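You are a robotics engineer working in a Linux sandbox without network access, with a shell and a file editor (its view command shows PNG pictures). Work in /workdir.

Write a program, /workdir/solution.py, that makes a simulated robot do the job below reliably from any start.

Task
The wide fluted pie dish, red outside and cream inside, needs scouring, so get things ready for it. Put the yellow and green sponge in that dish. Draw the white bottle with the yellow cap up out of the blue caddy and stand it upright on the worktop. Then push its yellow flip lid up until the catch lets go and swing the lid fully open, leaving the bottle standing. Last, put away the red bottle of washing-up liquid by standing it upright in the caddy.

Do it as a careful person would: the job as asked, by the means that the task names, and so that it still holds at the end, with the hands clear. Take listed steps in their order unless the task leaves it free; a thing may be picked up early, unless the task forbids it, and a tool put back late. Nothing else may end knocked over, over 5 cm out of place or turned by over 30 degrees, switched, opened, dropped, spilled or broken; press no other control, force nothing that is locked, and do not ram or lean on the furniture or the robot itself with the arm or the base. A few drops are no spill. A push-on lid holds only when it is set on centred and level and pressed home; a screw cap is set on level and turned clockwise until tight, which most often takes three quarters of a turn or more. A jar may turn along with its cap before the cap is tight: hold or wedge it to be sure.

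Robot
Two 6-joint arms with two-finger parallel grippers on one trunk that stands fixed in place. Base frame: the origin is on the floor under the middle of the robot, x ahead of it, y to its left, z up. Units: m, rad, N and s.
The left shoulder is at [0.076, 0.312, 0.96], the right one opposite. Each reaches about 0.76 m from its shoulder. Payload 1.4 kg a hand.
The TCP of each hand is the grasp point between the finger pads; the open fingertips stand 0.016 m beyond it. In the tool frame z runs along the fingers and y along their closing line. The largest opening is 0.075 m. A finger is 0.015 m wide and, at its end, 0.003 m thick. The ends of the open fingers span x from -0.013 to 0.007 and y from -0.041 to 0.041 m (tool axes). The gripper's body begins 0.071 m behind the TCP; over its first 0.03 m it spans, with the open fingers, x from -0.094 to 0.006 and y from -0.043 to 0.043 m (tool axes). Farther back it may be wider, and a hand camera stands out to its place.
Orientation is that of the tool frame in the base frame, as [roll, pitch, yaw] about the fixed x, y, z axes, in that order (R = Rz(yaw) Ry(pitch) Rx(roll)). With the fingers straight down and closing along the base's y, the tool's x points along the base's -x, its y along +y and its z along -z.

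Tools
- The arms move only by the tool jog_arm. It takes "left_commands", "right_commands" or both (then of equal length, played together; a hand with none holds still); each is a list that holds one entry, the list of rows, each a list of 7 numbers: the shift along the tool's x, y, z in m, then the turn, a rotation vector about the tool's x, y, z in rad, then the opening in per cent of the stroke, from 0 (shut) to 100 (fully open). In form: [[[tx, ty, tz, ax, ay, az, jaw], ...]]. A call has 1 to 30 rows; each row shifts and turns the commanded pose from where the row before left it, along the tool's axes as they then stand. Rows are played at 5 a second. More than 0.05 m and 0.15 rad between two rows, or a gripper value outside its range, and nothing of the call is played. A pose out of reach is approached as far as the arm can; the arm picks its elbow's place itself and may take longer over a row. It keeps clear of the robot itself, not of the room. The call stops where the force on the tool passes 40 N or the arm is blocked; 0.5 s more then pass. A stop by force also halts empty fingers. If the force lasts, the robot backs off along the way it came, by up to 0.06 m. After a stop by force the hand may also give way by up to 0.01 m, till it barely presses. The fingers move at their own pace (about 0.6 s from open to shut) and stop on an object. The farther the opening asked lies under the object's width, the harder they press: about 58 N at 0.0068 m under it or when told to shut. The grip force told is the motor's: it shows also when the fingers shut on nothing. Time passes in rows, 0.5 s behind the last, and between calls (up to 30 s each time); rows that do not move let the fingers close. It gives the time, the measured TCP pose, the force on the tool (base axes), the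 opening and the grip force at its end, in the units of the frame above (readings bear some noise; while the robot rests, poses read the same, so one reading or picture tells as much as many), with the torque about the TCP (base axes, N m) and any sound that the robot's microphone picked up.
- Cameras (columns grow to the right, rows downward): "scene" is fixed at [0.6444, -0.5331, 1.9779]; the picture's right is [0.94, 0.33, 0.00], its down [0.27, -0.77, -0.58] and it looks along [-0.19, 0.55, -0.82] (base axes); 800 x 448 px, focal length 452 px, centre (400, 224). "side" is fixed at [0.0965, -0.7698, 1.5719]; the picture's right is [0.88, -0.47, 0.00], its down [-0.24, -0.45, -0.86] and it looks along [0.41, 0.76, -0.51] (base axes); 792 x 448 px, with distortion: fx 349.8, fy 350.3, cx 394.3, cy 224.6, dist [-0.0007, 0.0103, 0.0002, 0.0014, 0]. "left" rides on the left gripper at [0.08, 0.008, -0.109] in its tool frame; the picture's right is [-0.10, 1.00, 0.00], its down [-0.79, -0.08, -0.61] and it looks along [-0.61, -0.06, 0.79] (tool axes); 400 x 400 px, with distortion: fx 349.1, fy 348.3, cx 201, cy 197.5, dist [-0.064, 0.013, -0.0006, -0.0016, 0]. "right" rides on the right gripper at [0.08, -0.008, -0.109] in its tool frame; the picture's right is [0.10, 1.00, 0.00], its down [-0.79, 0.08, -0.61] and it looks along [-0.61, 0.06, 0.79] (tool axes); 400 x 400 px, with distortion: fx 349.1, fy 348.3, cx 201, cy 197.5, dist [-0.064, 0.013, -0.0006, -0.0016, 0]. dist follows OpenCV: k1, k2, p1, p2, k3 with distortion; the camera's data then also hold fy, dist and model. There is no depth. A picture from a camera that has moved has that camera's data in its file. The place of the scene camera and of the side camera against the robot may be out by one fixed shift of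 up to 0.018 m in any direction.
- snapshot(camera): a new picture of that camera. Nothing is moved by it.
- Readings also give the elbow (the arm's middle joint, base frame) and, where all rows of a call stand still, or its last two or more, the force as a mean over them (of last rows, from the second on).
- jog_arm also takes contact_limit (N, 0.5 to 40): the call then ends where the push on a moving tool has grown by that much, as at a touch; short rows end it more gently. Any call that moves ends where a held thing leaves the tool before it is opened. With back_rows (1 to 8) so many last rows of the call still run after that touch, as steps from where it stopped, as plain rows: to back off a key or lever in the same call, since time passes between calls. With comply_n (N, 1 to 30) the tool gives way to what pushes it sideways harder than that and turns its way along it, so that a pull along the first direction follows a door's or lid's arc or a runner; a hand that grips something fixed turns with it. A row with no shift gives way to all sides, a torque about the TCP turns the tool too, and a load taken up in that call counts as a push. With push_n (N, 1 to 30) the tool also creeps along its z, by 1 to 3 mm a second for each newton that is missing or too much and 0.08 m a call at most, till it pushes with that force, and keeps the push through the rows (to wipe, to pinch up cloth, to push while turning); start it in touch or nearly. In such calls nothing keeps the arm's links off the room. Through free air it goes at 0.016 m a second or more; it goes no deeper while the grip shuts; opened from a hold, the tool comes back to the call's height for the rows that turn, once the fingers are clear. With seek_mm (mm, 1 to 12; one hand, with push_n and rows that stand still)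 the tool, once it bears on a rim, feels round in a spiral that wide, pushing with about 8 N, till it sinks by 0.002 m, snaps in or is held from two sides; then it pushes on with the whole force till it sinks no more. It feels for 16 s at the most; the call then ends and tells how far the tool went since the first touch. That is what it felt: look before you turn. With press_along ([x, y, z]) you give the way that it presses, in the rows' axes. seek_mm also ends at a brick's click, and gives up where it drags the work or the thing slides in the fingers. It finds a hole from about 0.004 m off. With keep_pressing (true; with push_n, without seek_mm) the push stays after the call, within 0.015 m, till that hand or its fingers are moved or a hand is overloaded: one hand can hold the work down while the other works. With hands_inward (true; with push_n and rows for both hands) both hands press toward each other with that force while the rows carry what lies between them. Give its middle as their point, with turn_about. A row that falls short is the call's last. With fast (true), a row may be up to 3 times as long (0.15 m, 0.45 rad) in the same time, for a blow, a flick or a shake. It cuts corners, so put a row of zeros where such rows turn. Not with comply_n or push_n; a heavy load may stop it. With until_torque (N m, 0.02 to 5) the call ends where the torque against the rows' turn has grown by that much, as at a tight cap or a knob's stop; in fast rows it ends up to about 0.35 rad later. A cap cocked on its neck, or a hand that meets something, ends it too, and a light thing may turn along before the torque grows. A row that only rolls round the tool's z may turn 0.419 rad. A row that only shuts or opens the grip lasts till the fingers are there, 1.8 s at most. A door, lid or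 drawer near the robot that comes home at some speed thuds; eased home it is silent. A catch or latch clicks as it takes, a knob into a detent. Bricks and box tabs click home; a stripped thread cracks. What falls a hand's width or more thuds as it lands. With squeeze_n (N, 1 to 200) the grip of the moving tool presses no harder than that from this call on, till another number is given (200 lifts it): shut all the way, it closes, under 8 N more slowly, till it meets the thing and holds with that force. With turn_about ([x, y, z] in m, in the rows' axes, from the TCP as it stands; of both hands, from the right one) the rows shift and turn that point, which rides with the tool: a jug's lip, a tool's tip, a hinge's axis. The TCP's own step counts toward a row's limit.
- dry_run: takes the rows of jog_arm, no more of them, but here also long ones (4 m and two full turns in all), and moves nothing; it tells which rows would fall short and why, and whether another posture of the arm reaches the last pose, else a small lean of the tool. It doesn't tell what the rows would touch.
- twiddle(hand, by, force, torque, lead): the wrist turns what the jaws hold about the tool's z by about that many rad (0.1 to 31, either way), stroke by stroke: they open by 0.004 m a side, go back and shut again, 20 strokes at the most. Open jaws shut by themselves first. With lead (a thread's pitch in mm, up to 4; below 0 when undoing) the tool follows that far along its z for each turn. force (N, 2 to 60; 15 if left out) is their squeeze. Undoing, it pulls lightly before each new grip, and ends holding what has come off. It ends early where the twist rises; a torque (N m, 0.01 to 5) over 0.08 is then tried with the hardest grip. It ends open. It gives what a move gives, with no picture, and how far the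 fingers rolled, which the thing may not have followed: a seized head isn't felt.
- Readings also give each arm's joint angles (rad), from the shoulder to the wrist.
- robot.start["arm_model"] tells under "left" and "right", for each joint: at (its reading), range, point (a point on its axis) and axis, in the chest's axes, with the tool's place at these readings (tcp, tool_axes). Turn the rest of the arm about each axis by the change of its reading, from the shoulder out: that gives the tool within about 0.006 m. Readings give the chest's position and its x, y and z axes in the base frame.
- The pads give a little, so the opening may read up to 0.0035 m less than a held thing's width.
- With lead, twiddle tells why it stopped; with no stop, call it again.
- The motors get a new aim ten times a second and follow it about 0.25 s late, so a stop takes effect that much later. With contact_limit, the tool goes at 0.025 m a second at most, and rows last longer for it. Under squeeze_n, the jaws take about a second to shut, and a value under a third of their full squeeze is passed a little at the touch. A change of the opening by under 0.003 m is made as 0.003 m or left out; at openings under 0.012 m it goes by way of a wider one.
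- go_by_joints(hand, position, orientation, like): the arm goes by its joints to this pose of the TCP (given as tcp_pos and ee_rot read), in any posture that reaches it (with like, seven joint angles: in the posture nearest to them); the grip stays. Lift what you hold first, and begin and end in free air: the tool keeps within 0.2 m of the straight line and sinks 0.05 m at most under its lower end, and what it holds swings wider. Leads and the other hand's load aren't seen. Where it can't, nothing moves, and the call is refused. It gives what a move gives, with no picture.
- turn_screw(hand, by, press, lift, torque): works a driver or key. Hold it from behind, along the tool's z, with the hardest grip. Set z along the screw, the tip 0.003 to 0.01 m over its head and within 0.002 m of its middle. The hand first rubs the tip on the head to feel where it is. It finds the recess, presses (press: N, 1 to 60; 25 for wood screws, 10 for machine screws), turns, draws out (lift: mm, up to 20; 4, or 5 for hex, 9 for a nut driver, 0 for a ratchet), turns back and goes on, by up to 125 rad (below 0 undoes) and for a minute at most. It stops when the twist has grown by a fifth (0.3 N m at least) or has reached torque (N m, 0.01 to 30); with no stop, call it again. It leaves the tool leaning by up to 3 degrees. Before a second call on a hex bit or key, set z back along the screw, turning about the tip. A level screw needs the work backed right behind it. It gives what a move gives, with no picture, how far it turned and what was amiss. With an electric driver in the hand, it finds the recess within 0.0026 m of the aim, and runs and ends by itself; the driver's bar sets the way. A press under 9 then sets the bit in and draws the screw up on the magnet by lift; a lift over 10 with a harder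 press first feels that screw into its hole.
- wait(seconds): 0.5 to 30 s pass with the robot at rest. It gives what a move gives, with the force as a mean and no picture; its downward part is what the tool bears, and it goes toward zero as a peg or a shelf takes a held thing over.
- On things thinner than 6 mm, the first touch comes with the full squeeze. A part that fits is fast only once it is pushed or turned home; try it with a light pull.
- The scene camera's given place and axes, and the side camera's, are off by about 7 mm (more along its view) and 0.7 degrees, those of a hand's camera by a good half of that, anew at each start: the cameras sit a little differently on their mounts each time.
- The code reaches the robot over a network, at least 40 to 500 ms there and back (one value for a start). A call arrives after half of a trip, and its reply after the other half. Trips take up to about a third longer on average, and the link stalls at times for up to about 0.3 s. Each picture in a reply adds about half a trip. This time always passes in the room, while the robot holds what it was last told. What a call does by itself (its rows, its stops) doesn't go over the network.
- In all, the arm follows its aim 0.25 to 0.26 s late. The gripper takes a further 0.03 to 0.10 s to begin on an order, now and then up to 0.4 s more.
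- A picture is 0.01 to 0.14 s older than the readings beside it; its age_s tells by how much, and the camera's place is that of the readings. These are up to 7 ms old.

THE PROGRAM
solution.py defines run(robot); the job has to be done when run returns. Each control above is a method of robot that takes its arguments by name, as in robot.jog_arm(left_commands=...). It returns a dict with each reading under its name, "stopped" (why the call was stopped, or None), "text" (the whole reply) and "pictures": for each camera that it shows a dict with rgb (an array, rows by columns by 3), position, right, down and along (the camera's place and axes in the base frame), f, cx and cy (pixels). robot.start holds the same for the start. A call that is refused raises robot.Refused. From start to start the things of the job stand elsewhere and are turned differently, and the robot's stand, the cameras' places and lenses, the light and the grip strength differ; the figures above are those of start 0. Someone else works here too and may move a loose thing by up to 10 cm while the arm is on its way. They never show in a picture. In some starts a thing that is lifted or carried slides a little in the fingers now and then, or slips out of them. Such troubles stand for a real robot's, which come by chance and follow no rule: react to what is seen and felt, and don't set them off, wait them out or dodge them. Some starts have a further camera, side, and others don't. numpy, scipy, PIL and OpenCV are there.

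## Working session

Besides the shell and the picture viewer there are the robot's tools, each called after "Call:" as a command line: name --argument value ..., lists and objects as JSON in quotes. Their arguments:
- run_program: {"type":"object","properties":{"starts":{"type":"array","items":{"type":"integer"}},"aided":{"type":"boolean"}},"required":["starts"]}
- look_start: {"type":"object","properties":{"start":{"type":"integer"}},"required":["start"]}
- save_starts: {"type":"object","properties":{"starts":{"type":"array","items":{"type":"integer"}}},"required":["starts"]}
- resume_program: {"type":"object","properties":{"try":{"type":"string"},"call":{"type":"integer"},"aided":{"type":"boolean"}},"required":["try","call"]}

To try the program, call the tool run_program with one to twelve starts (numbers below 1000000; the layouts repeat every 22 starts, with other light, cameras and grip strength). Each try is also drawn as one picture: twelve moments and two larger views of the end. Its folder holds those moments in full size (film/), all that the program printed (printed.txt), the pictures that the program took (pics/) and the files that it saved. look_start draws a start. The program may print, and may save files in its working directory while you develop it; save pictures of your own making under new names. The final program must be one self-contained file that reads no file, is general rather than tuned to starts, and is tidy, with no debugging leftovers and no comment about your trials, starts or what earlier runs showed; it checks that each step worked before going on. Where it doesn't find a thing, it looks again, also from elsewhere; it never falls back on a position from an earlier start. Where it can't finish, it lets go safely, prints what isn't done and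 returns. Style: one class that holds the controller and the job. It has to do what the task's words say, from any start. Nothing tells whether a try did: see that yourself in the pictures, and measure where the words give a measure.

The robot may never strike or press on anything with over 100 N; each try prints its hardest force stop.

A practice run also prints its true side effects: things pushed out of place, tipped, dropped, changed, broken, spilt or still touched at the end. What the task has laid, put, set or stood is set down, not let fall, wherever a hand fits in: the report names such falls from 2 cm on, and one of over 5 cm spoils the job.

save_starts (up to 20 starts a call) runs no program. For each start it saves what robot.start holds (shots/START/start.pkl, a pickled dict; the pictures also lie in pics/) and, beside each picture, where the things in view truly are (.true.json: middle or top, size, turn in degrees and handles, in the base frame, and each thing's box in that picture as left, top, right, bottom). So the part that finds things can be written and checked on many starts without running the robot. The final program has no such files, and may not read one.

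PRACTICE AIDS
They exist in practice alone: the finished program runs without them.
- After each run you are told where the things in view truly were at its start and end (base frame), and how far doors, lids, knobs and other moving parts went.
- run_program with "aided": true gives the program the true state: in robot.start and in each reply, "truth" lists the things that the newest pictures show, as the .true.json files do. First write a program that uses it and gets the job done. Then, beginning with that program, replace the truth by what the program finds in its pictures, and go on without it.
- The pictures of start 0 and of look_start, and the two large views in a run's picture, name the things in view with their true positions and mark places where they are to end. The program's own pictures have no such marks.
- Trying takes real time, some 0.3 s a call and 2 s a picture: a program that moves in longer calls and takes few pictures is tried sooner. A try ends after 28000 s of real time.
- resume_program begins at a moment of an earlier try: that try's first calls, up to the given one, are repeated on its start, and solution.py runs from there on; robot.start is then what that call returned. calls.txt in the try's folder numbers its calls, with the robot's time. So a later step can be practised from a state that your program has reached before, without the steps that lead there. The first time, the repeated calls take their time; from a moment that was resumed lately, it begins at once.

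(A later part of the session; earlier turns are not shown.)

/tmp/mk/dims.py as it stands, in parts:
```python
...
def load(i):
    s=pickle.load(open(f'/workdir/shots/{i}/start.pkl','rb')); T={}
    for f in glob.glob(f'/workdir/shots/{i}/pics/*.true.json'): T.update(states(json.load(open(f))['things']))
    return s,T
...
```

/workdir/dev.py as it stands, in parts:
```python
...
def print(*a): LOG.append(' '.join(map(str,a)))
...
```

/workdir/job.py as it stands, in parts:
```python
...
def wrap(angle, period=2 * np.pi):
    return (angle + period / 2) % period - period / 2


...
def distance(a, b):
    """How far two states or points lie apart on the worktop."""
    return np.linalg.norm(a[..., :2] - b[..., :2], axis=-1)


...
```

Call:
run_program --starts '[100,108]' --aided true

```text
start 100: the program ran to its end; ended at 227 s after 124 calls; force stops 0; side effects: none; picture: runs/052_start100/film.png
truly, at the start (base frame, m): sponge middle [0.441, -0.105, 0.939]; pie dish middle [0.652, -0.14, 0.945], turned -174.0 degrees; cream cleaner middle [0.505, 0.15, 1.03], turned -90.0 degrees; main worktop top [0.74, -0.16, 0.923], turned -90.0 degrees; cream cleaner flip lid middle [0.505, 0.15, 1.137], turned to -0.0 degrees (shut 0.0, open 150.0); washing-up liquid middle [0.454, -0.269, 1.035], turned 164.0 degrees; carry caddy middle [0.564, 0.24, 1.028], turned -90.0 degrees; grey-blue bowl middle [0.514, -0.55, 0.965], turned -90.0 degrees
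truly, at the end (base frame, m): sponge middle [0.647, -0.137, 0.946]; pie dish middle [0.652, -0.14, 0.945], turned -174.0 degrees; cream cleaner middle [0.447, -0.044, 1.026], turned -52.0 degrees; main worktop top [0.74, -0.16, 0.923], turned -90.0 degrees; cream cleaner flip lid middle [0.477, -0.019, 1.137], turned to 150.0 degrees (shut 0.0, open 150.0); washing-up liquid middle [0.502, 0.237, 1.039], turned -142.0 degrees; carry caddy middle [0.564, 0.24, 1.028], turned -90.0 degrees; grey-blue bowl middle [0.514, -0.55, 0.965], turned -90.0 degrees
truly, parts that move: cream cleaner flip lid turns from 0 (shut) to 150 (open) degrees: -0 at the start, -0 to 150 on the way, 150 at the end; cutlery drawer slides from 0 (shut) to 420 (open) mm: 0 at the start, 0 to 0 on the way, 0 at the end; front lid clip turns from 0 (shut) to 90 (open) degrees: 0 at the start, 0 to 0 on the way, 0 at the end; right lid clip turns from 0 (shut) to 90 (open) degrees: 0 at the start, 0 to 0 on the way, 0 at the end; left lid clip turns from 0 (shut) to 90 (open) degrees: 0 at the start, 0 to 0 on the way, 0 at the end; back lid clip turns from 0 (shut) to 90 (open) degrees: 0 at the start, 0 to 0 on the way, 0 at the end
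Next: put the sponge in the dish
Next: stand the white bottle on the worktop
Next: open the flip lid
Next: stand the red bottle in the caddy
The job is done.

start 108: the program ran to its end; ended at 264 s after 138 calls; force stops 0; side effects: none; picture: runs/052_start108/film.png
truly, at the start (base frame, m): sponge middle [0.427, 0.017, 0.939]; pie dish middle [0.709, -0.003, 0.945], turned 84.0 degrees; cream cleaner middle [0.475, 0.25, 1.03], turned -90.0 degrees; main worktop top [0.74, -0.06, 0.923], turned -90.0 degrees; cream cleaner flip lid middle [0.475, 0.25, 1.137], turned to -0.0 degrees (shut 0.0, open 150.0); washing-up liquid middle [0.43, -0.205, 1.035], turned -150.0 degrees; carry caddy middle [0.534, 0.34, 1.028], turned -90.0 degrees; grey-blue bowl middle [0.484, -0.45, 0.965], turned -90.0 degrees
truly, at the end (base frame, m): sponge middle [0.685, -0.007, 0.946]; pie dish middle [0.709, -0.003, 0.945], turned 84.0 degrees; cream cleaner middle [0.433, 0.004, 1.026], turned -54.0 degrees; main worktop top [0.74, -0.06, 0.923], turned -90.0 degrees; cream cleaner flip lid middle [0.465, 0.027, 1.137], turned to 150.0 degrees (shut 0.0, open 150.0); washing-up liquid middle [0.472, 0.351, 1.039], turned -98.0 degrees; carry caddy middle [0.534, 0.34, 1.028], turned -90.0 degrees; grey-blue bowl middle [0.484, -0.45, 0.965], turned -90.0 degrees
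truly, parts that move: cream cleaner flip lid turns from 0 (shut) to 150 (open) degrees: -0 at the start, -0 to 150 on the way, 150 at the end; cutlery drawer slides from 0 (shut) to 420 (open) mm: 0 at the start, 0 to 0 on the way, 0 at the end; front lid clip turns from 0 (shut) to 90 (open) degrees: 0 at the start, 0 to 0 on the way, 0 at the end; left lid clip turns from 0 (shut) to 90 (open) degrees: 0 at the start, 0 to 0 on the way, 0 at the end; right lid clip turns from 0 (shut) to 90 (open) degrees: 0 at the start, 0 to 0 on the way, 0 at the end; back lid clip turns from 0 (shut) to 90 (open) degrees: 0 at the start, 0 to 0 on the way, 0 at the end
Next: put the sponge in the dish
Trouble: the left camera does not show the sponge where it should be
Next: stand the white bottle on the worktop
  !!stopped 41 stopped (left hand): the held thing left the tool; the commanded pose is now the measured one
Trouble: the left arm stopped: stopped (left hand): the held thing left the tool; the commanded pose is now the measured one
Next: stand the white bottle on the worktop
Next: open the flip lid
Next: stand the red bottle in the caddy
The job is done.
```

```bash
cd /workdir/tools; export OMP_NUM_THREADS=1; cat > /tmp/q.py <<'EOF'
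import sys; sys.path.insert(0,'/workdir/tools')
from dims import *
for i in range(22):
    st,T=load(i); c=T['caddy']
    print(i,'c',c[:2].round(3),*[f"{n[0]}({T[n][0]:.3f},{T[n][1]-c[1]:.3f})" for n in('sponge','red','dish')],f"s-r {distance(T['sponge'],T['red']):.3f} r-d {distance(T['dish'],T['red']):.3f} s-d {distance(T['dish'],T['sponge']):.3f}", f"yaw s {np.degrees(wrap(T['sponge'][3],np.pi)):.0f} r {np.degrees(wrap(T['red'][3],np.pi)):.0f}")
EOF
python3 /tmp/q.py
```

```text
0 c [0.561 0.24 ] s(0.463,-0.274) r(0.459,-0.489) d(0.662,-0.339) s-r 0.215 r-d 0.252 s-d 0.209 yaw s -58 r -48
1 c [0.6   0.288] s(0.412,-0.318) r(0.421,-0.476) d(0.653,-0.453) s-r 0.158 r-d 0.233 s-d 0.276 yaw s -47 r 81
2 c [0.6   0.188] s(0.430,-0.276) r(0.418,-0.436) d(0.673,-0.378) s-r 0.160 r-d 0.262 s-d 0.264 yaw s 76 r -22
3 c [0.6   0.316] s(0.437,-0.354) r(0.405,-0.517) d(0.704,-0.469) s-r 0.166 r-d 0.303 s-d 0.291 yaw s 3 r -38
4 c [0.552 0.29 ] s(0.447,-0.270) r(0.417,-0.483) d(0.672,-0.383) s-r 0.215 r-d 0.274 s-d 0.252 yaw s -73 r 13
5 c [0.6   0.224] s(0.414,-0.302) r(0.429,-0.513) d(0.684,-0.521) s-r 0.212 r-d 0.255 s-d 0.348 yaw s -17 r -8
6 c [0.6   0.193] s(0.411,-0.318) r(0.508,-0.442) d(0.742,-0.534) s-r 0.157 r-d 0.251 s-d 0.395 yaw s 34 r 34
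7 c [0.6   0.291] s(0.408,-0.224) r(0.512,-0.538) d(0.705,-0.362) s-r 0.331 r-d 0.261 s-d 0.327 yaw s -65 r -87
8 c [0.6   0.165] s(0.438,-0.273) r(0.427,-0.396) d(0.666,-0.504) s-r 0.123 r-d 0.262 s-d 0.325 yaw s 67 r 68
9 c [0.548 0.24 ] s(0.432,-0.314) r(0.471,-0.559) d(0.669,-0.487) s-r 0.248 r-d 0.211 s-d 0.293 yaw s 61 r 81
10 c [0.6   0.217] s(0.479,-0.325) r(0.432,-0.458) d(0.713,-0.441) s-r 0.141 r-d 0.282 s-d 0.261 yaw s -31 r -61
11 c [0.6   0.175] s(0.487,-0.281) r(0.506,-0.504) d(0.704,-0.463) s-r 0.224 r-d 0.202 s-d 0.283 yaw s -68 r 74
12 c [0.564 0.24 ] s(0.441,-0.345) r(0.454,-0.509) d(0.652,-0.380) s-r 0.165 r-d 0.236 s-d 0.214 yaw s -21 r -16
13 c [0.6   0.197] s(0.485,-0.273) r(0.461,-0.469) d(0.698,-0.491) s-r 0.197 r-d 0.238 s-d 0.305 yaw s 21 r 28
14 c [0.6   0.185] s(0.403,-0.226) r(0.397,-0.472) d(0.696,-0.468) s-r 0.246 r-d 0.299 s-d 0.380 yaw s 73 r -70
15 c [0.547 0.04 ] s(0.410,-0.299) r(0.432,-0.513) d(0.638,-0.513) s-r 0.215 r-d 0.206 s-d 0.313 yaw s -61 r 50
16 c [0.567 0.14 ] s(0.441,-0.264) r(0.480,-0.401) d(0.665,-0.391) s-r 0.142 r-d 0.185 s-d 0.257 yaw s 21 r -78
17 c [0.552 0.19 ] s(0.443,-0.262) r(0.449,-0.484) d(0.672,-0.475) s-r 0.222 r-d 0.223 s-d 0.313 yaw s 34 r 58
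18 c [0.6   0.294] s(0.421,-0.318) r(0.416,-0.452) d(0.682,-0.499) s-r 0.134 r-d 0.270 s-d 0.318 yaw s 86 r 59
19 c [0.537 0.24 ] s(0.453,-0.267) r(0.467,-0.417) d(0.644,-0.487) s-r 0.151 r-d 0.190 s-d 0.291 yaw s -84 r 88
20 c [0.534 0.34 ] s(0.427,-0.323) r(0.430,-0.545) d(0.709,-0.343) s-r 0.222 r-d 0.344 s-d 0.283 yaw s -49 r 30
21 c [0.6   0.184] s(0.410,-0.240) r(0.460,-0.438) d(0.653,-0.507) s-r 0.204 r-d 0.205 s-d 0.361 yaw s -87 r 61
```

```bash
cd /workdir && ls && grep -c . /tmp/mA.txt /tmp/mB.txt; grep DEAD /tmp/mA.txt /tmp/mB.txt; ps aux | grep mock | head
```

```text
__pycache__
data
dev.py
devlib.py
exp.py
exp1.py
exp2.py
job.py
job_old.py
looks.py
pics
runs
shots
solution.py
solution_v49.py
solution_v50.py
src
src_old
src_v18
src_v21
src_v32
src_v33
src_v35
src_v38
src_v39
src_v40pre
src_v47
src_v48
src_v50
start0
t_rel.py
tools
view
/tmp/mA.txt:44
/tmp/mB.txt:12
agent    13330  0.0  0.1   5260  4196 ?        S    22:48   0:00 sh -c python3 mock4.py 100 144 0 > /tmp/mA.txt 2>&1; python3 mock4.py 200 266 1 > /tmp/mB.txt 2>&1
agent    14119  0.0  0.0   4320  2608 ?        S    23:36   0:00 grep mock
```

```bash
cd /workdir && cat src/z3_plan.py
```

```text
    # ---- planning; a world maps the things' names to their states, or to stacks of states that they may come to have

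    def blocks(self, hand, world, without=None):
        """What an arm has to keep clear of on the worktop."""
        found = [(world[name], block) for name in world if name != without for block in self.thing(name).blocks]
        if self.border is not None:
            found.append((np.array([EDGE + 1, self.border - 1, 0, 0, 0, 0]), [0.97, 1, 0.001, 0.09, 0, 0]))
        return [(state + self.shift(hand), block) for state, block in found]

    def clearances(self, hand, joints, opening, blocks, weight=0.0, first=0):
        """How clear the arm is of the blocks and, from its first ball on, of the furniture; and of its own limits."""
        centres, radii = arm_balls(hand, joints, opening)
        centres = centres - self.arms[hand].offset * UP
        aims = joints - yielding(hand, joints, -weight * UP) if weight else joints
        return (np.minimum(room(centres, radii, blocks), room(centres[..., first:, :], radii[first:], FURNITURE)),
                np.minimum(0.15 * slack(aims), spare_reach(aims)))

    def margin(self, *arm_and_blocks):
        return np.minimum(*self.clearances(*arm_and_blocks))

    def load_margin(self, hand, thing, poses, blocks):
        return room(carried(poses, thing.hull) - self.arms[hand].offset * UP, 0.0, blocks)

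    def handling_margins(self, hand, thing, blocks, pose, laden):
        """Margins of the open hand on its way to or from a pose on a thing, and of poses in which it carries that."""
        empty = np.stack([backed(pose, way) for way in (0, 0.045, 0.1)])
        return [*self.margin(hand, inverse(hand, empty), STROKE, blocks, 0, FINGERS),
                *self.margin(hand, inverse(hand, laden), thing.width, blocks, thing.weight, FINGERS)]

    def lid_margins(self, world, choice):
        left, right = (world['white bottle'] + self.shift(hand) for hand in ('left', 'right'))
        holds = inverse('left', np.stack([backed(holding(left, choice), way) for way in (0, 0.06, 0.125)]))
        touches = [([0, -0.085, 0.21], 0.0), ([0, -0.02, 0.26], 0.0), lid_arc(0.0), lid_arc(165 * DEG)]
        flips = inverse('right', np.stack([touching(right, choice, *touch) for touch in touches]))
        centres, radii = arm_balls('left', holds[0], STROKE)
        return [*self.margin('left', holds, STROKE, self.blocks('left', world, 'white bottle')),
                *self.margin('right', flips, 0.0, self.blocks('right', world, 'white bottle')),
                *apart(arm_balls('right', flips, 0.0), (centres + (right - left)[..., None, :3], radii))]

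    def access(self, world, name):
        """The most room that either hand has to take a bottle, from whichever side."""
        rooms = []
        for hand in BASE:
            choices = mesh(np.arange(-60, 61, 30) * DEG, [0], [0], [0])
            poses = grip_on(self.thing(name), world[name][..., None, :] + self.shift(hand), choices)
            blocks = [(state[..., None, :], block) for state, block in self.blocks(hand, world, name)]
            rooms.append(self.margin(hand, inverse(hand, poses), STROKE, blocks).max(-1))
        return np.maximum(*rooms)

    def origin(self, hand, world, site):
        """A site's state for one arm. The arm's own readings tell best where the worktop ends."""
        return world[site] + self.shift(hand) if site in world else (self.shift(hand) + TOP) * np.eye(6)[2]

    def rate_legs(self, legs, choices):
        """Margins and dislike of choices for carrying things leg by leg; a leg is (thing, hand, site)."""
        world, sites, margins, dislike = dict(self.things), {}, [], 0
        for (name, hand, site), choice in zip(legs, np.split(choices, len(legs), 1)):
            thing, state = self.thing(name), world[name] + self.shift(hand)
            blocks, grip = self.blocks(hand, world, name), self.arms[hand].grip
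            if sites or self.arms[hand].holds != name:
                pose, lift = grip_on(thing, state, choice[:, :4]), SITES[sites.get(name, self.site_of(name))].lift
                laden = np.stack([shifted(pose, part * lift * UP) for part in (0.5, 1)])
                margins += self.handling_margins(hand, thing, blocks, pose, laden)
                grip = held_as(thing, state, choice[:, :4])
            hover, end = landing(name, site, self.origin(hand, world, site), grip, choice[:, 4:])
            descent = np.linspace(hover, end, 4)
            margins += self.handling_margins(hand, thing, blocks, end @ grip, descent @ grip)
            margins += [*self.load_margin(hand, thing, descent, blocks)]
            world[name], sites[name] = state_of(end) - self.shift(hand), site
            if site == 'worktop':
                margins.append(self.load_margin(hand, thing, end, solid(blocks)) - 0.02)
                if name == 'white bottle':
                    margins += self.lid_margins(world, np.tile(np.mean(LID_CHOICES, 1), (len(choice), 1)))
                    margins.append(self.access(world, 'red bottle') - 0.005)
            _, _, roll, off, x, y, lean, short, _ = choice.T
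            dislike = dislike + (roll / 0.35) ** 2 + (off / 0.05) ** 2 + (lean / 0.7) ** 2 + short
            dislike = dislike + {'dish': (x * x + y * y) / 0.06 ** 2, 'caddy': (x / 0.15) ** 2}.get(site, 0)
        return margins, dislike

    def choose(self, rate, bounds):
        """The choice with the most room and the least dislike, with its cost and its least margin."""
        def cost(choices):
            margins, dislike = rate(choices)
            return crowding(np.array(margins)).sum(0) + dislike

        choice, least = minimise(cost, bounds, self.random, rounds=2 * len(bounds) + 4)
        return SimpleNamespace(choice=choice, cost=least, margin=np.min(rate(choice[None])[0]))

    def plan(self, *legs):
        """The best choice for these legs: for each, the grip as in grip_on, then the place as in landing."""
        bounds = [bound for name, _, site in legs
                  for bound in [HEADINGS, *THINGS[name].grips, *SITES[site].bounds, HEADINGS]]
        plan = self.choose(lambda choices: self.rate_legs(legs, choices), bounds)
        plan.legs = legs
        return plan

    def best_plan(self, name, site, aside=()):
        """Plan to bring a thing to a site: straight, or else after setting it or another thing down elsewhere."""
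        plans = [self.plan((name, hand, site)) for hand in BASE]
        if max(plan.margin for plan in plans) < 0.012:
            plans += [self.plan((first, hand, 'worktop'), (name, then, site))
                      for first in (name, *aside) for hand in BASE for then in BASE]
        plan = min(plans, key=lambda plan: plan.cost + 0.7 * len(plan.legs))
        if plan.margin < 0:
            raise RuntimeError(f'there is no room to move the {name}')
        return plan
```

```bash
cd /workdir && cat src/z4_steps.py
```

```text
    # ---- handling

    def close_in(self, hand, name, pose_on, near=0.045, height=None):
        """Bring the open hand to a pose on a thing, which pose_on gives from its state, looking again on the way."""
        arm = self.arms[hand]

        def wanted():
            pose = pose_on(self.known(hand, name))
            ahead = unit(np.cross(pose[:3, 1], UP))
            return frame(pose[:3, 3], turn(ahead * (arm.lean @ ahead)) @ pose[:3, :3])

        arm.lean = np.zeros(3)
        self.travel(hand, backed(wanted(), near + 0.05))
        if self.survey() > 0.025:
            raise RuntimeError('something has been moved')
        change = self.sight(hand, name, 0.06, height)
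        if np.linalg.norm(change[:2]) > 0.06 or abs(change[3]) > 25 * DEG:
            raise RuntimeError(f'the {name} is not as it was expected')
        for _ in range(4):
            self.line(hand, backed(wanted(), near))
            self.sight(hand, name, 0.025, height)
            off = (np.linalg.inv(backed(wanted(), near)) @ self.pose(hand))[:3, 3]
            if np.linalg.norm(off) < 0.008 and abs(off[1]) < 0.0025:
                break
        self.line(hand, wanted(), 0.012, np.zeros(3))
        if np.linalg.norm(self.miss(hand)[:2]) > 0.012:
            raise RuntimeError(f'the {hand} hand does not get to the {name}')

    def shut_on(self, hand, name, width, squeeze):
        self.doubt(name)
        self.jaws(hand, 0, squeeze)
        if abs(self.gap(hand) - width) > 0.3 * width:
            raise RuntimeError(f'the {hand} hand has missed the {name}')

    def pick_up(self, plan):
        name, hand, _ = plan.legs[0]
        arm, thing, choice = self.arms[hand], self.thing(name), plan.choice[:4]
        if name == 'sponge':
            choice[0] = nearest(choice[0], self.things[name][3])
        self.close_in(hand, name, lambda state: grip_on(thing, state, choice))
        self.shut_on(hand, name, thing.width, thing.squeeze)
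        start, state = self.target(hand), self.known(hand, name)
        arm.holds, arm.grip = name, held_as(thing, state, choice) @ np.linalg.inv(grip_on(thing, state, choice)) @ start
        arm.spot = carried(np.linalg.inv(arm.grip), thing.middle * UP[None])[0]
        self.bear(hand, thing.weight)
        self.line(hand, shifted(start, 0.025 * UP), 0.005, -thing.weight * UP)
        self.learn(hand)
        self.line(hand, shifted(start, SITES[self.site_of(name)].lift * UP), 0.015)

    def set_down(self, legs):
        """Carry what is held to the first leg's site and stand it there."""
        name, hand, site = legs[0]
        arm = self.arms[hand]
        self.survey()
        for _ in range(3):
            plan = self.plan(*legs)
            if plan.margin < -0.003:
                raise RuntimeError(f'there is no room to set the {name} down')
            hover, end = landing(name, site, self.origin(hand, self.things, site), arm.grip, plan.choice[4:9])
            self.travel(hand, hover @ arm.grip)
            if self.survey() < 0.008:
                break
        self.settle(hand, 0.004)
        for pose in straight(hover, end, 6)[[1, 4]]:
            self.line(hand, pose @ arm.grip, 0.012, arm.force)
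            if self.miss(hand)[2] > 0.025:
                self.line(hand, hover @ arm.grip, 0.015, arm.force)
                raise RuntimeError(f'the {name} has met something on its way down')
        self.lower(hand, end @ arm.grip)
        self.let_go(hand)

    def lower(self, hand, pose):
        """Ease the hand down to a pose and a little beyond, and hand the load over to what it has met."""
        self.line(hand, shifted(pose, -0.015 * UP), 0.006, 0.6 * self.arms[hand].force)
        self.line(hand, shifted(self.target(hand), self.miss(hand) * UP), 0.006, np.zeros(3))

    def let_go(self, hand):
        """Open the hand, draw it back, look whether what it had has stayed there, and park it."""
        arm, name, had = self.arms[hand], self.arms[hand].holds, self.grips(hand)
        if name:
            self.put(name, self.held_state(hand))
        arm.holds = arm.grip = None
        self.bear(hand, 0.0)
        self.jaws(hand, STROKE)
        if 'sponge' in self.things and np.linalg.norm(self.pose(hand)[:3, 3] - self.known(hand, 'sponge')[:3]) < 0.055:
            self.attempt(self.leave_sponge, hand)
        elif self.target(hand)[0, 3] > EDGE - 0.04 and self.attempt(self.draw_back, hand) and had:
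            self.attempt(self.sight, hand, name, 0.025)
        self.park(hand)

    def draw_back(self, hand):
        """Draw the open hand back along its fingers, as far as there is room."""
        ways = np.linspace(0, 0.09, 7)
        poses = backed(self.target(hand), ways[:, None])
        margins = self.margin(hand, inverse(hand, poses), STROKE, self.blocks(hand, self.things), 0, FINGERS)
        self.line(hand, poses[np.argmax(np.minimum(margins, 0.02) + 0.1 * ways)], 0.015)

    def leave_sponge(self, hand):
        """The sponge barely fits the open hand and may catch on a fingertip, so the shoulder alone lifts the hand
        straight off it. If it has come along all the same, the hand goes back, centres it and tries again."""
        arm, place = self.arms[hand], self.pose(hand)
        rise = -0.036 / distance(place[:3, 3], BASE[hand]) * np.eye(6)[1]
        for again in (False, True, True):
            if again:
                self.line(hand, place, 0.01, np.zeros(3))
                self.jaws(hand, 0, THINGS['sponge'].squeeze)
                self.jaws(hand, STROKE)
            arm.goal, arm.sense = self.joints(hand), np.zeros(6)
            self.swing(hand, arm.goal + rise, step=0.015)
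            self.line(hand, backed(place, 0.07), 0.015)
            if self.attempt(self.sight, hand, 'sponge', 0.012) or not self.sponge_clings(hand):
                return

    def sponge_clings(self, hand):
        """Whether the hand's camera shows the sponge's colours right by a fingertip."""
        view, near = self.hand_view(hand), FINGERTIP[3] + mesh(*[[-0.007, 0.007]] * 3)
        shown = np.maximum(colour(view, 'green')[1], colour(view, 'yellow')[1]) * view.clear
        tips = [area(view, np.zeros(6), carried(self.pose(hand), points)) for points in (near, near * MIRROR)]
        return (shown * np.maximum(*tips)).sum() > 100

    def bring(self, name, site, aside=()):
        """Take a thing one leg further on its way to a site."""
        plan = self.best_plan(name, site, aside)
        self.legs = plan.legs
        self.pick_up(plan)
        self.set_down(plan.legs)

    # ---- the flip lid

    def lid_is_open(self):
        return self.lid_swung and self.lid > 135 * DEG

    def open_lid(self):
        """Hold the white bottle with the left hand, and pop its lid and swing it open with the right fingertips."""
        name = 'white bottle'
        plan = self.choose(lambda choices: (self.lid_margins(self.things, choices), lid_dislike(choices)), LID_CHOICES)
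        if plan.margin < 0.003:
            return self.bring(name, 'worktop', ['red bottle'])

        def touch(*point_and_pitch):
            self.things[name][3] = np.arctan2(-self.pose('left')[0, 1], self.pose('left')[1, 1])
            return touching(self.known('right', name), plan.choice, *point_and_pitch)

        self.close_in('left', name, lambda state: holding(state, plan.choice), 0.075, plan.choice[0])
        self.shut_on('left', name, 0.046, THINGS[name].squeeze)
        self.jaws('right', 0)
        self.arms['right'].spot = np.array(NAIL)
        self.travel('right', touch([0, -0.085, 0.21]))
        self.sight('right', name, 0.05)
        for _ in range(5):
            if self.lid_is_open():
                break
            if self.lid < 15 * DEG:
                self.pop_lid(touch)
            else:
                self.swing_lid(touch)
            self.line('right', touch([0, -0.055, 0.21]))
            self.sight('right', name, 0.012)
        self.line('right', touch([0, -0.085, 0.22]))
        self.park('right')
        self.jaws('right', STROKE)
        self.let_go('left')

    def pop_lid(self, touch):
        """Set the fingertips against the collar under the tab and push up, harder and harder, until they come free."""
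        for _ in range(3):
            self.line('right', touch([0, -0.033, 0.199]), 0.012)
            self.settle('right', 0.002)
            if np.linalg.norm(self.sight('right', 'white bottle', 0.012)[:3]) < 0.004:
                break
        arm, ahead, push = self.arms['right'], self.target('right')[:3, 2], 12 if self.lid_pushes else 9.5
        self.line('right', touch([0, -0.019, 0.199]), 0.005, -1.5 * ahead)
        self.lid_pushes += 1
        goals = [inverse('right', touch([0, -0.018, 0.204]))] * 20
        self.attempt(self.play, 'right', goals, -push * UP - (1.5 + 0.2 * push) * ahead)
        arm.goal, arm.force = self.joints('right'), np.zeros(3)
        self.line('right', shifted(self.pose('right'), -0.035 * ahead), force=np.zeros(3))

    def swing_lid(self, touch):
        """Reach under the raised lid and follow its arc to a little past its stop."""
        angles = np.linspace(np.clip(self.lid - 25 * DEG, 8 * DEG, 25 * DEG), 165 * DEG, 18)
        point, pitch = lid_arc(angles[0])
        self.line('right', touch(point - [0, 0.012, 0], pitch), 0.01)
        self.play('right', [inverse('right', touch(*lid_arc(angle))) for angle in angles], np.zeros(3))
        self.lid_swung = True
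        self.line('right', touch([0, 0.01, 0.255], 25 * DEG), 0.012)
        self.line('right', touch([0, -0.04, 0.24]))

    # ---- the job

    def get_ready(self):
        calibrated = {hand: self.calibrate(hand, self.robot.start['pictures'][hand]) for hand in BASE}
        for hand in BASE:
            self.line(hand, frame([EDGE - 0.09, self.pose(hand)[1, 3], 1.0], pointing(0.0, 80 * DEG)))
            if not calibrated[hand]:
                self.swing(hand, inverse(hand, facing(hand)), inverse(hand, facing(hand, 0.26, 0.34, -10 * DEG)))
                self.calibrate(hand, self.picture(hand))
            self.swing(hand, inverse(hand, facing(hand)))

    def steps_left(self):
        """The steps that are not known to be done, each with its action."""
        sure = set(THINGS) - self.unsure if len(self.things) == len(THINGS) else ()
        sites = {name: self.site_of(name) for name in sure}
        steps = [
            ('put the sponge in the dish', lambda: self.bring('sponge', 'dish', ['red bottle']),
             sites.get('sponge') == 'dish' and distance(self.things['sponge'], self.things['dish']) < 0.065),
            ('stand the white bottle on the worktop', lambda: self.bring('white bottle', 'worktop', ['red bottle']),
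             sites.get('white bottle') == 'worktop'),
            ('open the flip lid', self.open_lid, self.lid_is_open()),
            ('stand the red bottle in the caddy', lambda: self.bring('red bottle', 'caddy'),
             sites.get('red bottle') == 'caddy')]
        return [(text, action) for text, action, done in steps if not done]

    def work(self):
        """See how things stand and do the first step that is left, until none is."""
        if self.usual_offset is None:
            self.register()
        self.take_stock()
        for _ in range(10):
            steps = self.steps_left()
            if not steps:
                return
            text, action = steps[0]
            print('Next:', text)
            action()
            self.take_stock()

    def recover(self, failures):
        """After a mishap, draw back the empty hands and set down what is still held: where it was to go; if that
        fails, anywhere on the worktop; and if that fails too, right where it is."""
        for hand in ('right', 'left'):
            if not self.grips(hand):
                self.relax(hand)
                self.forget(hand)
                self.let_go(hand)
        for hand, arm in self.arms.items():
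            if arm.holds and failures < 3:
                self.attempt(self.line, hand, shifted(self.target(hand), 0.02 * UP))
                self.set_down([(arm.holds, hand, 'worktop')] if failures else self.legs)
            elif arm.holds:
                height = (self.target(hand) @ np.linalg.inv(arm.grip))[2, 3] - arm.offset[2] - TOP
                self.attempt(self.lower, hand, shifted(self.target(hand), -height * UP))
                self.let_go(hand)

    def attempt(self, action, *arguments):
        """Run an action; tells if it went through."""
        try:
            action(*arguments)
        except Exception as trouble:
            print('Trouble:', trouble)
            return False
        return True

    def run(self):
        self.attempt(self.get_ready)
        for _ in range(15):
            if self.attempt(self.work):
                break
            if not any(self.attempt(self.recover, count) for count in range(5)) or self.vain_searches > 2:
                break
        steps = [text for text, _ in self.steps_left()]
        print('Not done: ' + '; '.join(steps) if steps else 'The job is done.')


def run(robot):
    Job(robot).run()
```

```bash
cd /workdir && cat src/a_geom.py src/b_shapes.py
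```

```text
"""Gets things ready for scouring the pie dish.

The sponge goes into the dish, the white bottle comes out of the caddy and has its flip lid opened, and the red bottle
goes into the caddy. Things are found by fitting their silhouettes to the pictures: roughly with the scene camera,
then closely with the camera of the hand that is to take them. Units are m, rad and N.
"""
from functools import lru_cache
from types import SimpleNamespace

import cv2
import numpy as np
from scipy.spatial.transform import Rotation

UP = np.array([0.0, 0.0, 1.0])
DEG = np.pi / 180
TOP = 0.923             # height of the worktop
EDGE = 0.36             # x of the worktop's front edge


# ---------------------------------------------------------------- geometry

def unit(vector):
    return vector / np.linalg.norm(vector, axis=-1, keepdims=True)


def turn(vector):
    """Rotation matrix (or a stack of them) of a rotation vector."""
    return Rotation.from_rotvec(vector).as_matrix()


def turn_between(a, b):
    """Rotation vector, in a's own axes, that leads from pose a to pose b."""
    return Rotation.from_matrix(a[:3, :3].T @ b[:3, :3]).as_rotvec()


def level(heading):
    """Horizontal unit vector with this heading."""
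    return np.stack([np.cos(heading), np.sin(heading), np.zeros_like(heading)], -1)


def wrap(angle, period=2 * np.pi):
    return (angle + period / 2) % period - period / 2


def mesh(*axes):
    """Every combination of the given values, one to a row."""
    return np.stack(np.meshgrid(*axes, indexing='ij'), -1).reshape(-1, len(axes))


def frame(position, axes):
    """Pose (or stack of poses) as a 4 x 4 matrix."""
    position = np.asarray(position, float)
    pose = np.zeros(np.broadcast_shapes(position.shape[:-1], axes.shape[:-2]) + (4, 4))
    pose[..., :3, :3], pose[..., :3, 3], pose[..., 3, 3] = axes, position, 1
    return pose


def frame_of(state):
    """Pose of a thing from its state: [x, y, z of its foot, yaw, lean about x, lean about y]."""
    return frame(state[..., :3], turn(state[..., [4, 5, 3]] * [1, 1, 0]) @ turn(state[..., 3:4] * UP))


def state_of(pose):
    """State of a thing that stands upright at this pose."""
    yaw = np.arctan2(pose[..., 1, :1], pose[..., 0, :1])
    return np.concatenate([pose[..., :3, 3], yaw, 0 * yaw, 0 * yaw], -1)


def carried(pose, points):
    """Points given in a pose's frame, in the base frame."""
    return points @ np.swapaxes(pose[..., :3, :3], -1, -2) + pose[..., None, :3, 3]


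def placed(state, points):
    return carried(frame_of(state), points)


def shifted(pose, shift):
    return frame(pose[..., :3, 3] + shift, pose[..., :3, :3])


def distance(a, b):
    """How far two states or points lie apart on the worktop."""
    return np.linalg.norm(a[..., :2] - b[..., :2], axis=-1)


def straight(start, end, count):
    """Evenly spaced poses on the way from one pose to another, without the first."""
    part = np.arange(1, count + 1)[:, None] / count
    return frame(start[:3, 3] + part * (end - start)[:3, 3], start[:3, :3] @ turn(part * turn_between(start, end)))


def best(entries):
    """The entry that begins with the highest score."""
    return max(entries, key=lambda entry: entry[0])


def minimise(cost, bounds, random, rounds=10, size=150):
    """Parameters within the bounds that make the cost least, by differential evolution."""
    low, high = np.array(bounds, float).T
    trials = np.vstack([(low + high) / 2, random.uniform(low, high, (5 * size, len(low)))])
    costs = cost(trials)
    for done in range(rounds):
        keep = np.argsort(costs)[:20]
        base, plus, minus = trials[keep][random.integers(20, size=(3, size))]
        noise = random.normal(size=base.shape) * (high - low) * 0.06 * (1 - done / rounds)
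        new = np.clip(base + (0.6 * (plus - minus) + noise) * (random.random(base.shape) < 0.7), low, high)
        trials, costs = np.vstack([trials[keep], new]), np.r_[costs[keep], cost(new)]
    return trials[costs.argmin()], costs.min()


# ---------------------------------------------------------------- the things

def ring(a, b, z, power=2.0, count=32):
    """Points of a level superellipse with half-axes a and b."""
    angle = np.linspace(0, 2 * np.pi, count, endpoint=False)
    circle = level(angle)
    return np.sign(circle) * abs(circle) ** (2 / power) * [a, b, 0] + z * UP


def rounded(a, b, radius, z):
    """Points of a level rectangle with half-sides a and b and rounded corners."""
    points = ring(radius, radius, z, count=24) @ turn(UP * np.pi / 24)
    return points + np.sign(points) * [a - radius, b - radius, 0]


def piece(colour_name, *rings):
    """A convex piece of one colour."""
    return colour_name, np.vstack(rings)


SPONGE = [piece('green', rounded(0.048, 0.0325, 0.004, 0.024), rounded(0.048, 0.0325, 0.004, 0.032)),
          piece('foam', rounded(0.048, 0.0325, 0.004, 0.0), rounded(0.048, 0.0325, 0.004, 0.024))]
DISH = [piece('pale', ring(0.124, 0.124, 0.045))]
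CADDY = [piece('blue', rounded(0.165, 0.115, 0.025, 0.0), rounded(0.18, 0.13, 0.035, 0.115)),
         piece('blue', mesh([-0.065, 0.065], [-0.004, 0.004], [0.115, 0.21]))]
WHITE_BODY = [piece('pale', ring(0.018, 0.018, 0.184), ring(0.0172, 0.0172, 0.191)),
              piece('pale', ring(0.027, 0.019, 0.17, 2.2), ring(0.018, 0.018, 0.184)),
              piece('pale', ring(0.04, 0.023, 0.135, 2.4), ring(0.039, 0.023, 0.148, 2.4),
                    ring(0.0355, 0.0222, 0.157, 2.3), ring(0.027, 0.019, 0.17, 2.2)),
              piece('pale', ring(0.04, 0.023, 0.0, 2.4), ring(0.04, 0.023, 0.135, 2.4))]
RED_BOTTLE = [piece('red', ring(0.039, 0.025, 0.1, 2.4), ring(0.039, 0.025, 0.128, 2.4),
                    ring(0.0355, 0.0235, 0.14, 2.4), ring(0.0255, 0.019, 0.16, 2.2)),
              piece('red', ring(0.0255, 0.019, 0.16, 2.2), ring(0.016, 0.014, 0.18)),
              piece('red', ring(0.016, 0.014, 0.18), ring(0.012, 0.012, 0.196)),
              piece('pale', ring(0.015, 0.015, 0.196), ring(0.015, 0.015, 0.211)),
              piece('pale', ring(0.009, 0.009, 0.211), ring(0.009, 0.009, 0.223), ring(0.007, 0.007, 0.225)),
              piece('red', ring(0.034, 0.023, 0.07, 2.4), ring(0.039, 0.025, 0.1, 2.4)),
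              piece('red', ring(0.036, 0.022, 0.0, 2.4), ring(0.039, 0.025, 0.006, 2.4),
                    ring(0.039, 0.025, 0.04, 2.4), ring(0.034, 0.023, 0.07, 2.4))]

HINGE = np.array([0.0, 0.02, 0.207])        # the white bottle's y leads from the lid's tab to its hinge
LID_ANGLES = np.arange(0, 151, 10) * DEG


def on_lid(angle, points):
    """Where points of the shut flip lid come to lie when it is open by this angle."""
    return (points - HINGE) @ turn([-angle, 0, 0]).T + HINGE


def lid_arc(angle):
    """Point under the lid at which a fingertip swings it at this angle, and the pitch of the fingers there."""
    radius = np.interp(angle, [10 * DEG, 60 * DEG], [0.033, 0.027])
    return on_lid(angle, HINGE + [0, -radius, 0.003]), np.interp(angle, [10 * DEG, 120 * DEG], [10 * DEG, 25 * DEG])


def white_bottle(angle):
    """The white bottle with its lid open by this angle."""
    lid = np.vstack([ring(0.0195, 0.0195, 0.205), ring(0.0195, 0.0195, 0.2135), ring(0.018, 0.018, 0.2148)])
    return [piece('yellow', ring(0.0195, 0.0195, 0.191), ring(0.0195, 0.0195, 0.205)),
            piece('yellow', on_lid(angle, lid))] + WHITE_BODY


# shape, band: its silhouette, and the width of the strip along it that is searched
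# yaws, tilts: the turns about the vertical and about its own x at which it is sought, in degrees
# blocks: what it takes up, as [half length, half width, corner radius, height, wall or 0 if solid, y of the middle]
# height, spot, width, squeeze: where it is gripped, with which spot of the tool, how wide it is there and how hard
# grips: bounds of the hand's pitch and roll on it, and of how far off its middle it may be taken
# weight, middle, hull: its weight, the height at which that acts, and points on its outside
THINGS = {
    'white bottle': SimpleNamespace(
        shape=white_bottle(0), band=0.005, yaws=[0], tilts=[0],
        blocks=[[0.04, 0.023, 0.018, 0.16, 0, 0], [0.028, 0.022, 0.021, 0.215, 0, 0]],
        height=0.203, spot=(-0.007, 0, -0.002), width=0.039, squeeze=200, grips=[(-5 * DEG, 15 * DEG), (0, 0), (0, 0)],
        weight=6.5, middle=0.095, hull=np.vstack([ring(0.04, 0.023, z, 2.4, 8) for z in (0, 0.07, 0.14)])),
    'red bottle': SimpleNamespace(
        shape=RED_BOTTLE, band=0.005, yaws=range(-90, 90, 30), tilts=[0],
        blocks=[[0.039, 0.025, 0.02, 0.15, 0, 0], [0.025, 0.019, 0.018, 0.175, 0, 0],
                [0.015, 0.015, 0.015, 0.226, 0, 0]],
        height=0.203, spot=(-0.007, 0, -0.002), width=0.03, squeeze=200, grips=[(-8 * DEG, 15 * DEG), (0, 0), (0, 0)],
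        weight=5.0, middle=0.085, hull=np.vstack([ring(0.039, 0.025, z, 2.4, 8) for z in (0, 0.065, 0.13)])),
    'caddy': SimpleNamespace(
        shape=CADDY, band=0.012, yaws=[0, -15, 15], tilts=[0], height=0.1,
        blocks=[[0.176, 0.126, 0.03, 0.118, 0.01, 0], [0.17, 0.005, 0.002, 0.14, 0, 0],
                [0.125, 0.005, 0.002, 0.18, 0, 0], [0.085, 0.005, 0.002, 0.212, 0, 0]]),
    'dish': SimpleNamespace(
        shape=DISH, band=0.008, yaws=[0], tilts=[0], height=0.045, blocks=[[0.118, 0.118, 0.118, 0.046, 0.018, 0]]),
    'sponge': SimpleNamespace(
        shape=SPONGE, band=0.007, yaws=range(-80, 100, 20), tilts=[0, 90, -90, 180],
        blocks=[[0.048, 0.033, 0.004, 0.032, 0, 0]], height=0.022, spot=(0, 0, 0), width=0.042, squeeze=10,
        grips=[(35 * DEG, 110 * DEG), (-18 * DEG, 18 * DEG), (-0.025, 0.025)],
        weight=0.0, middle=0.016, hull=mesh([-0.048, 0, 0.048], [-0.032, 0.032], [0, 0.032]))}
BOTTLES = 'white bottle', 'red bottle'


def around(block, margin):
    """Points whose hull holds a block with this much to spare."""
    length, width, corner, height, wall, middle = block
    sizes = np.add([length, width, corner], margin + wall / 2)
    return np.vstack([rounded(*sizes, -margin), rounded(*sizes, height + margin)]) + [0, middle, 0]


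@lru_cache(None)
def posture(name, tilt=0, lid=0.0):
    """A thing with its lid, if it has one, open by this angle; or the sponge as it rests at this tilt."""
    thing = SimpleNamespace(**vars(THINGS[name]), name=name)
    if name == 'white bottle' and lid:
        thing.shape, thing.blocks = white_bottle(lid), thing.blocks + [[0.02, 0.02, 0.02, 0.24, 0, 0.034]]
    if tilt:
        axes = turn([tilt * DEG, 0, 0])
        corners = thing.hull @ axes.T
        pose = frame([0, -corners[:, 1].mean(), -corners[:, 2].min()], axes)
        thing.shape = [(colour_name, carried(pose, points)) for colour_name, points in thing.shape]
        thing.hull = carried(pose, thing.hull)
        length, width, height = thing.hull.max(0)
        thing.blocks, thing.yaws = [[length, width, 0.004, height, 0, 0]], range(-90, 90, 10)
        if abs(tilt) == 90:
            thing.height, thing.width = height / 2, 0.026
    return thing


# Where things are set down: the floor's height, how high a thing has to be lifted to get in or out, and the bounds of
# its place (x and y in the site's frame), of how far it may lean, and of how far short of that place it may hover.
SITES = {
    'worktop': SimpleNamespace(floor=0.0, lift=0.045, bounds=[(EDGE + 0.08, 0.6), (-0.5, 0.3), (0, 0), (0, 0)]),
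    'dish': SimpleNamespace(floor=0.008, lift=0.07, bounds=[(-0.035, 0.035)] * 2 + [(0, 30 * DEG), (0, 0.07)]),
    'caddy': SimpleNamespace(floor=0.004, lift=0.15, bounds=[(-0.11, 0.11), (-0.066, -0.06), (0, 10 * DEG), (0, 0)])}
HEADINGS = (-120 * DEG, 120 * DEG)

# Bounds of the left hand's height and pitch on the white bottle, and of the right hand's slant to the lid.
LID_CHOICES = [(0.11, 0.13), (0, 14 * DEG), (0, 22 * DEG)]
```

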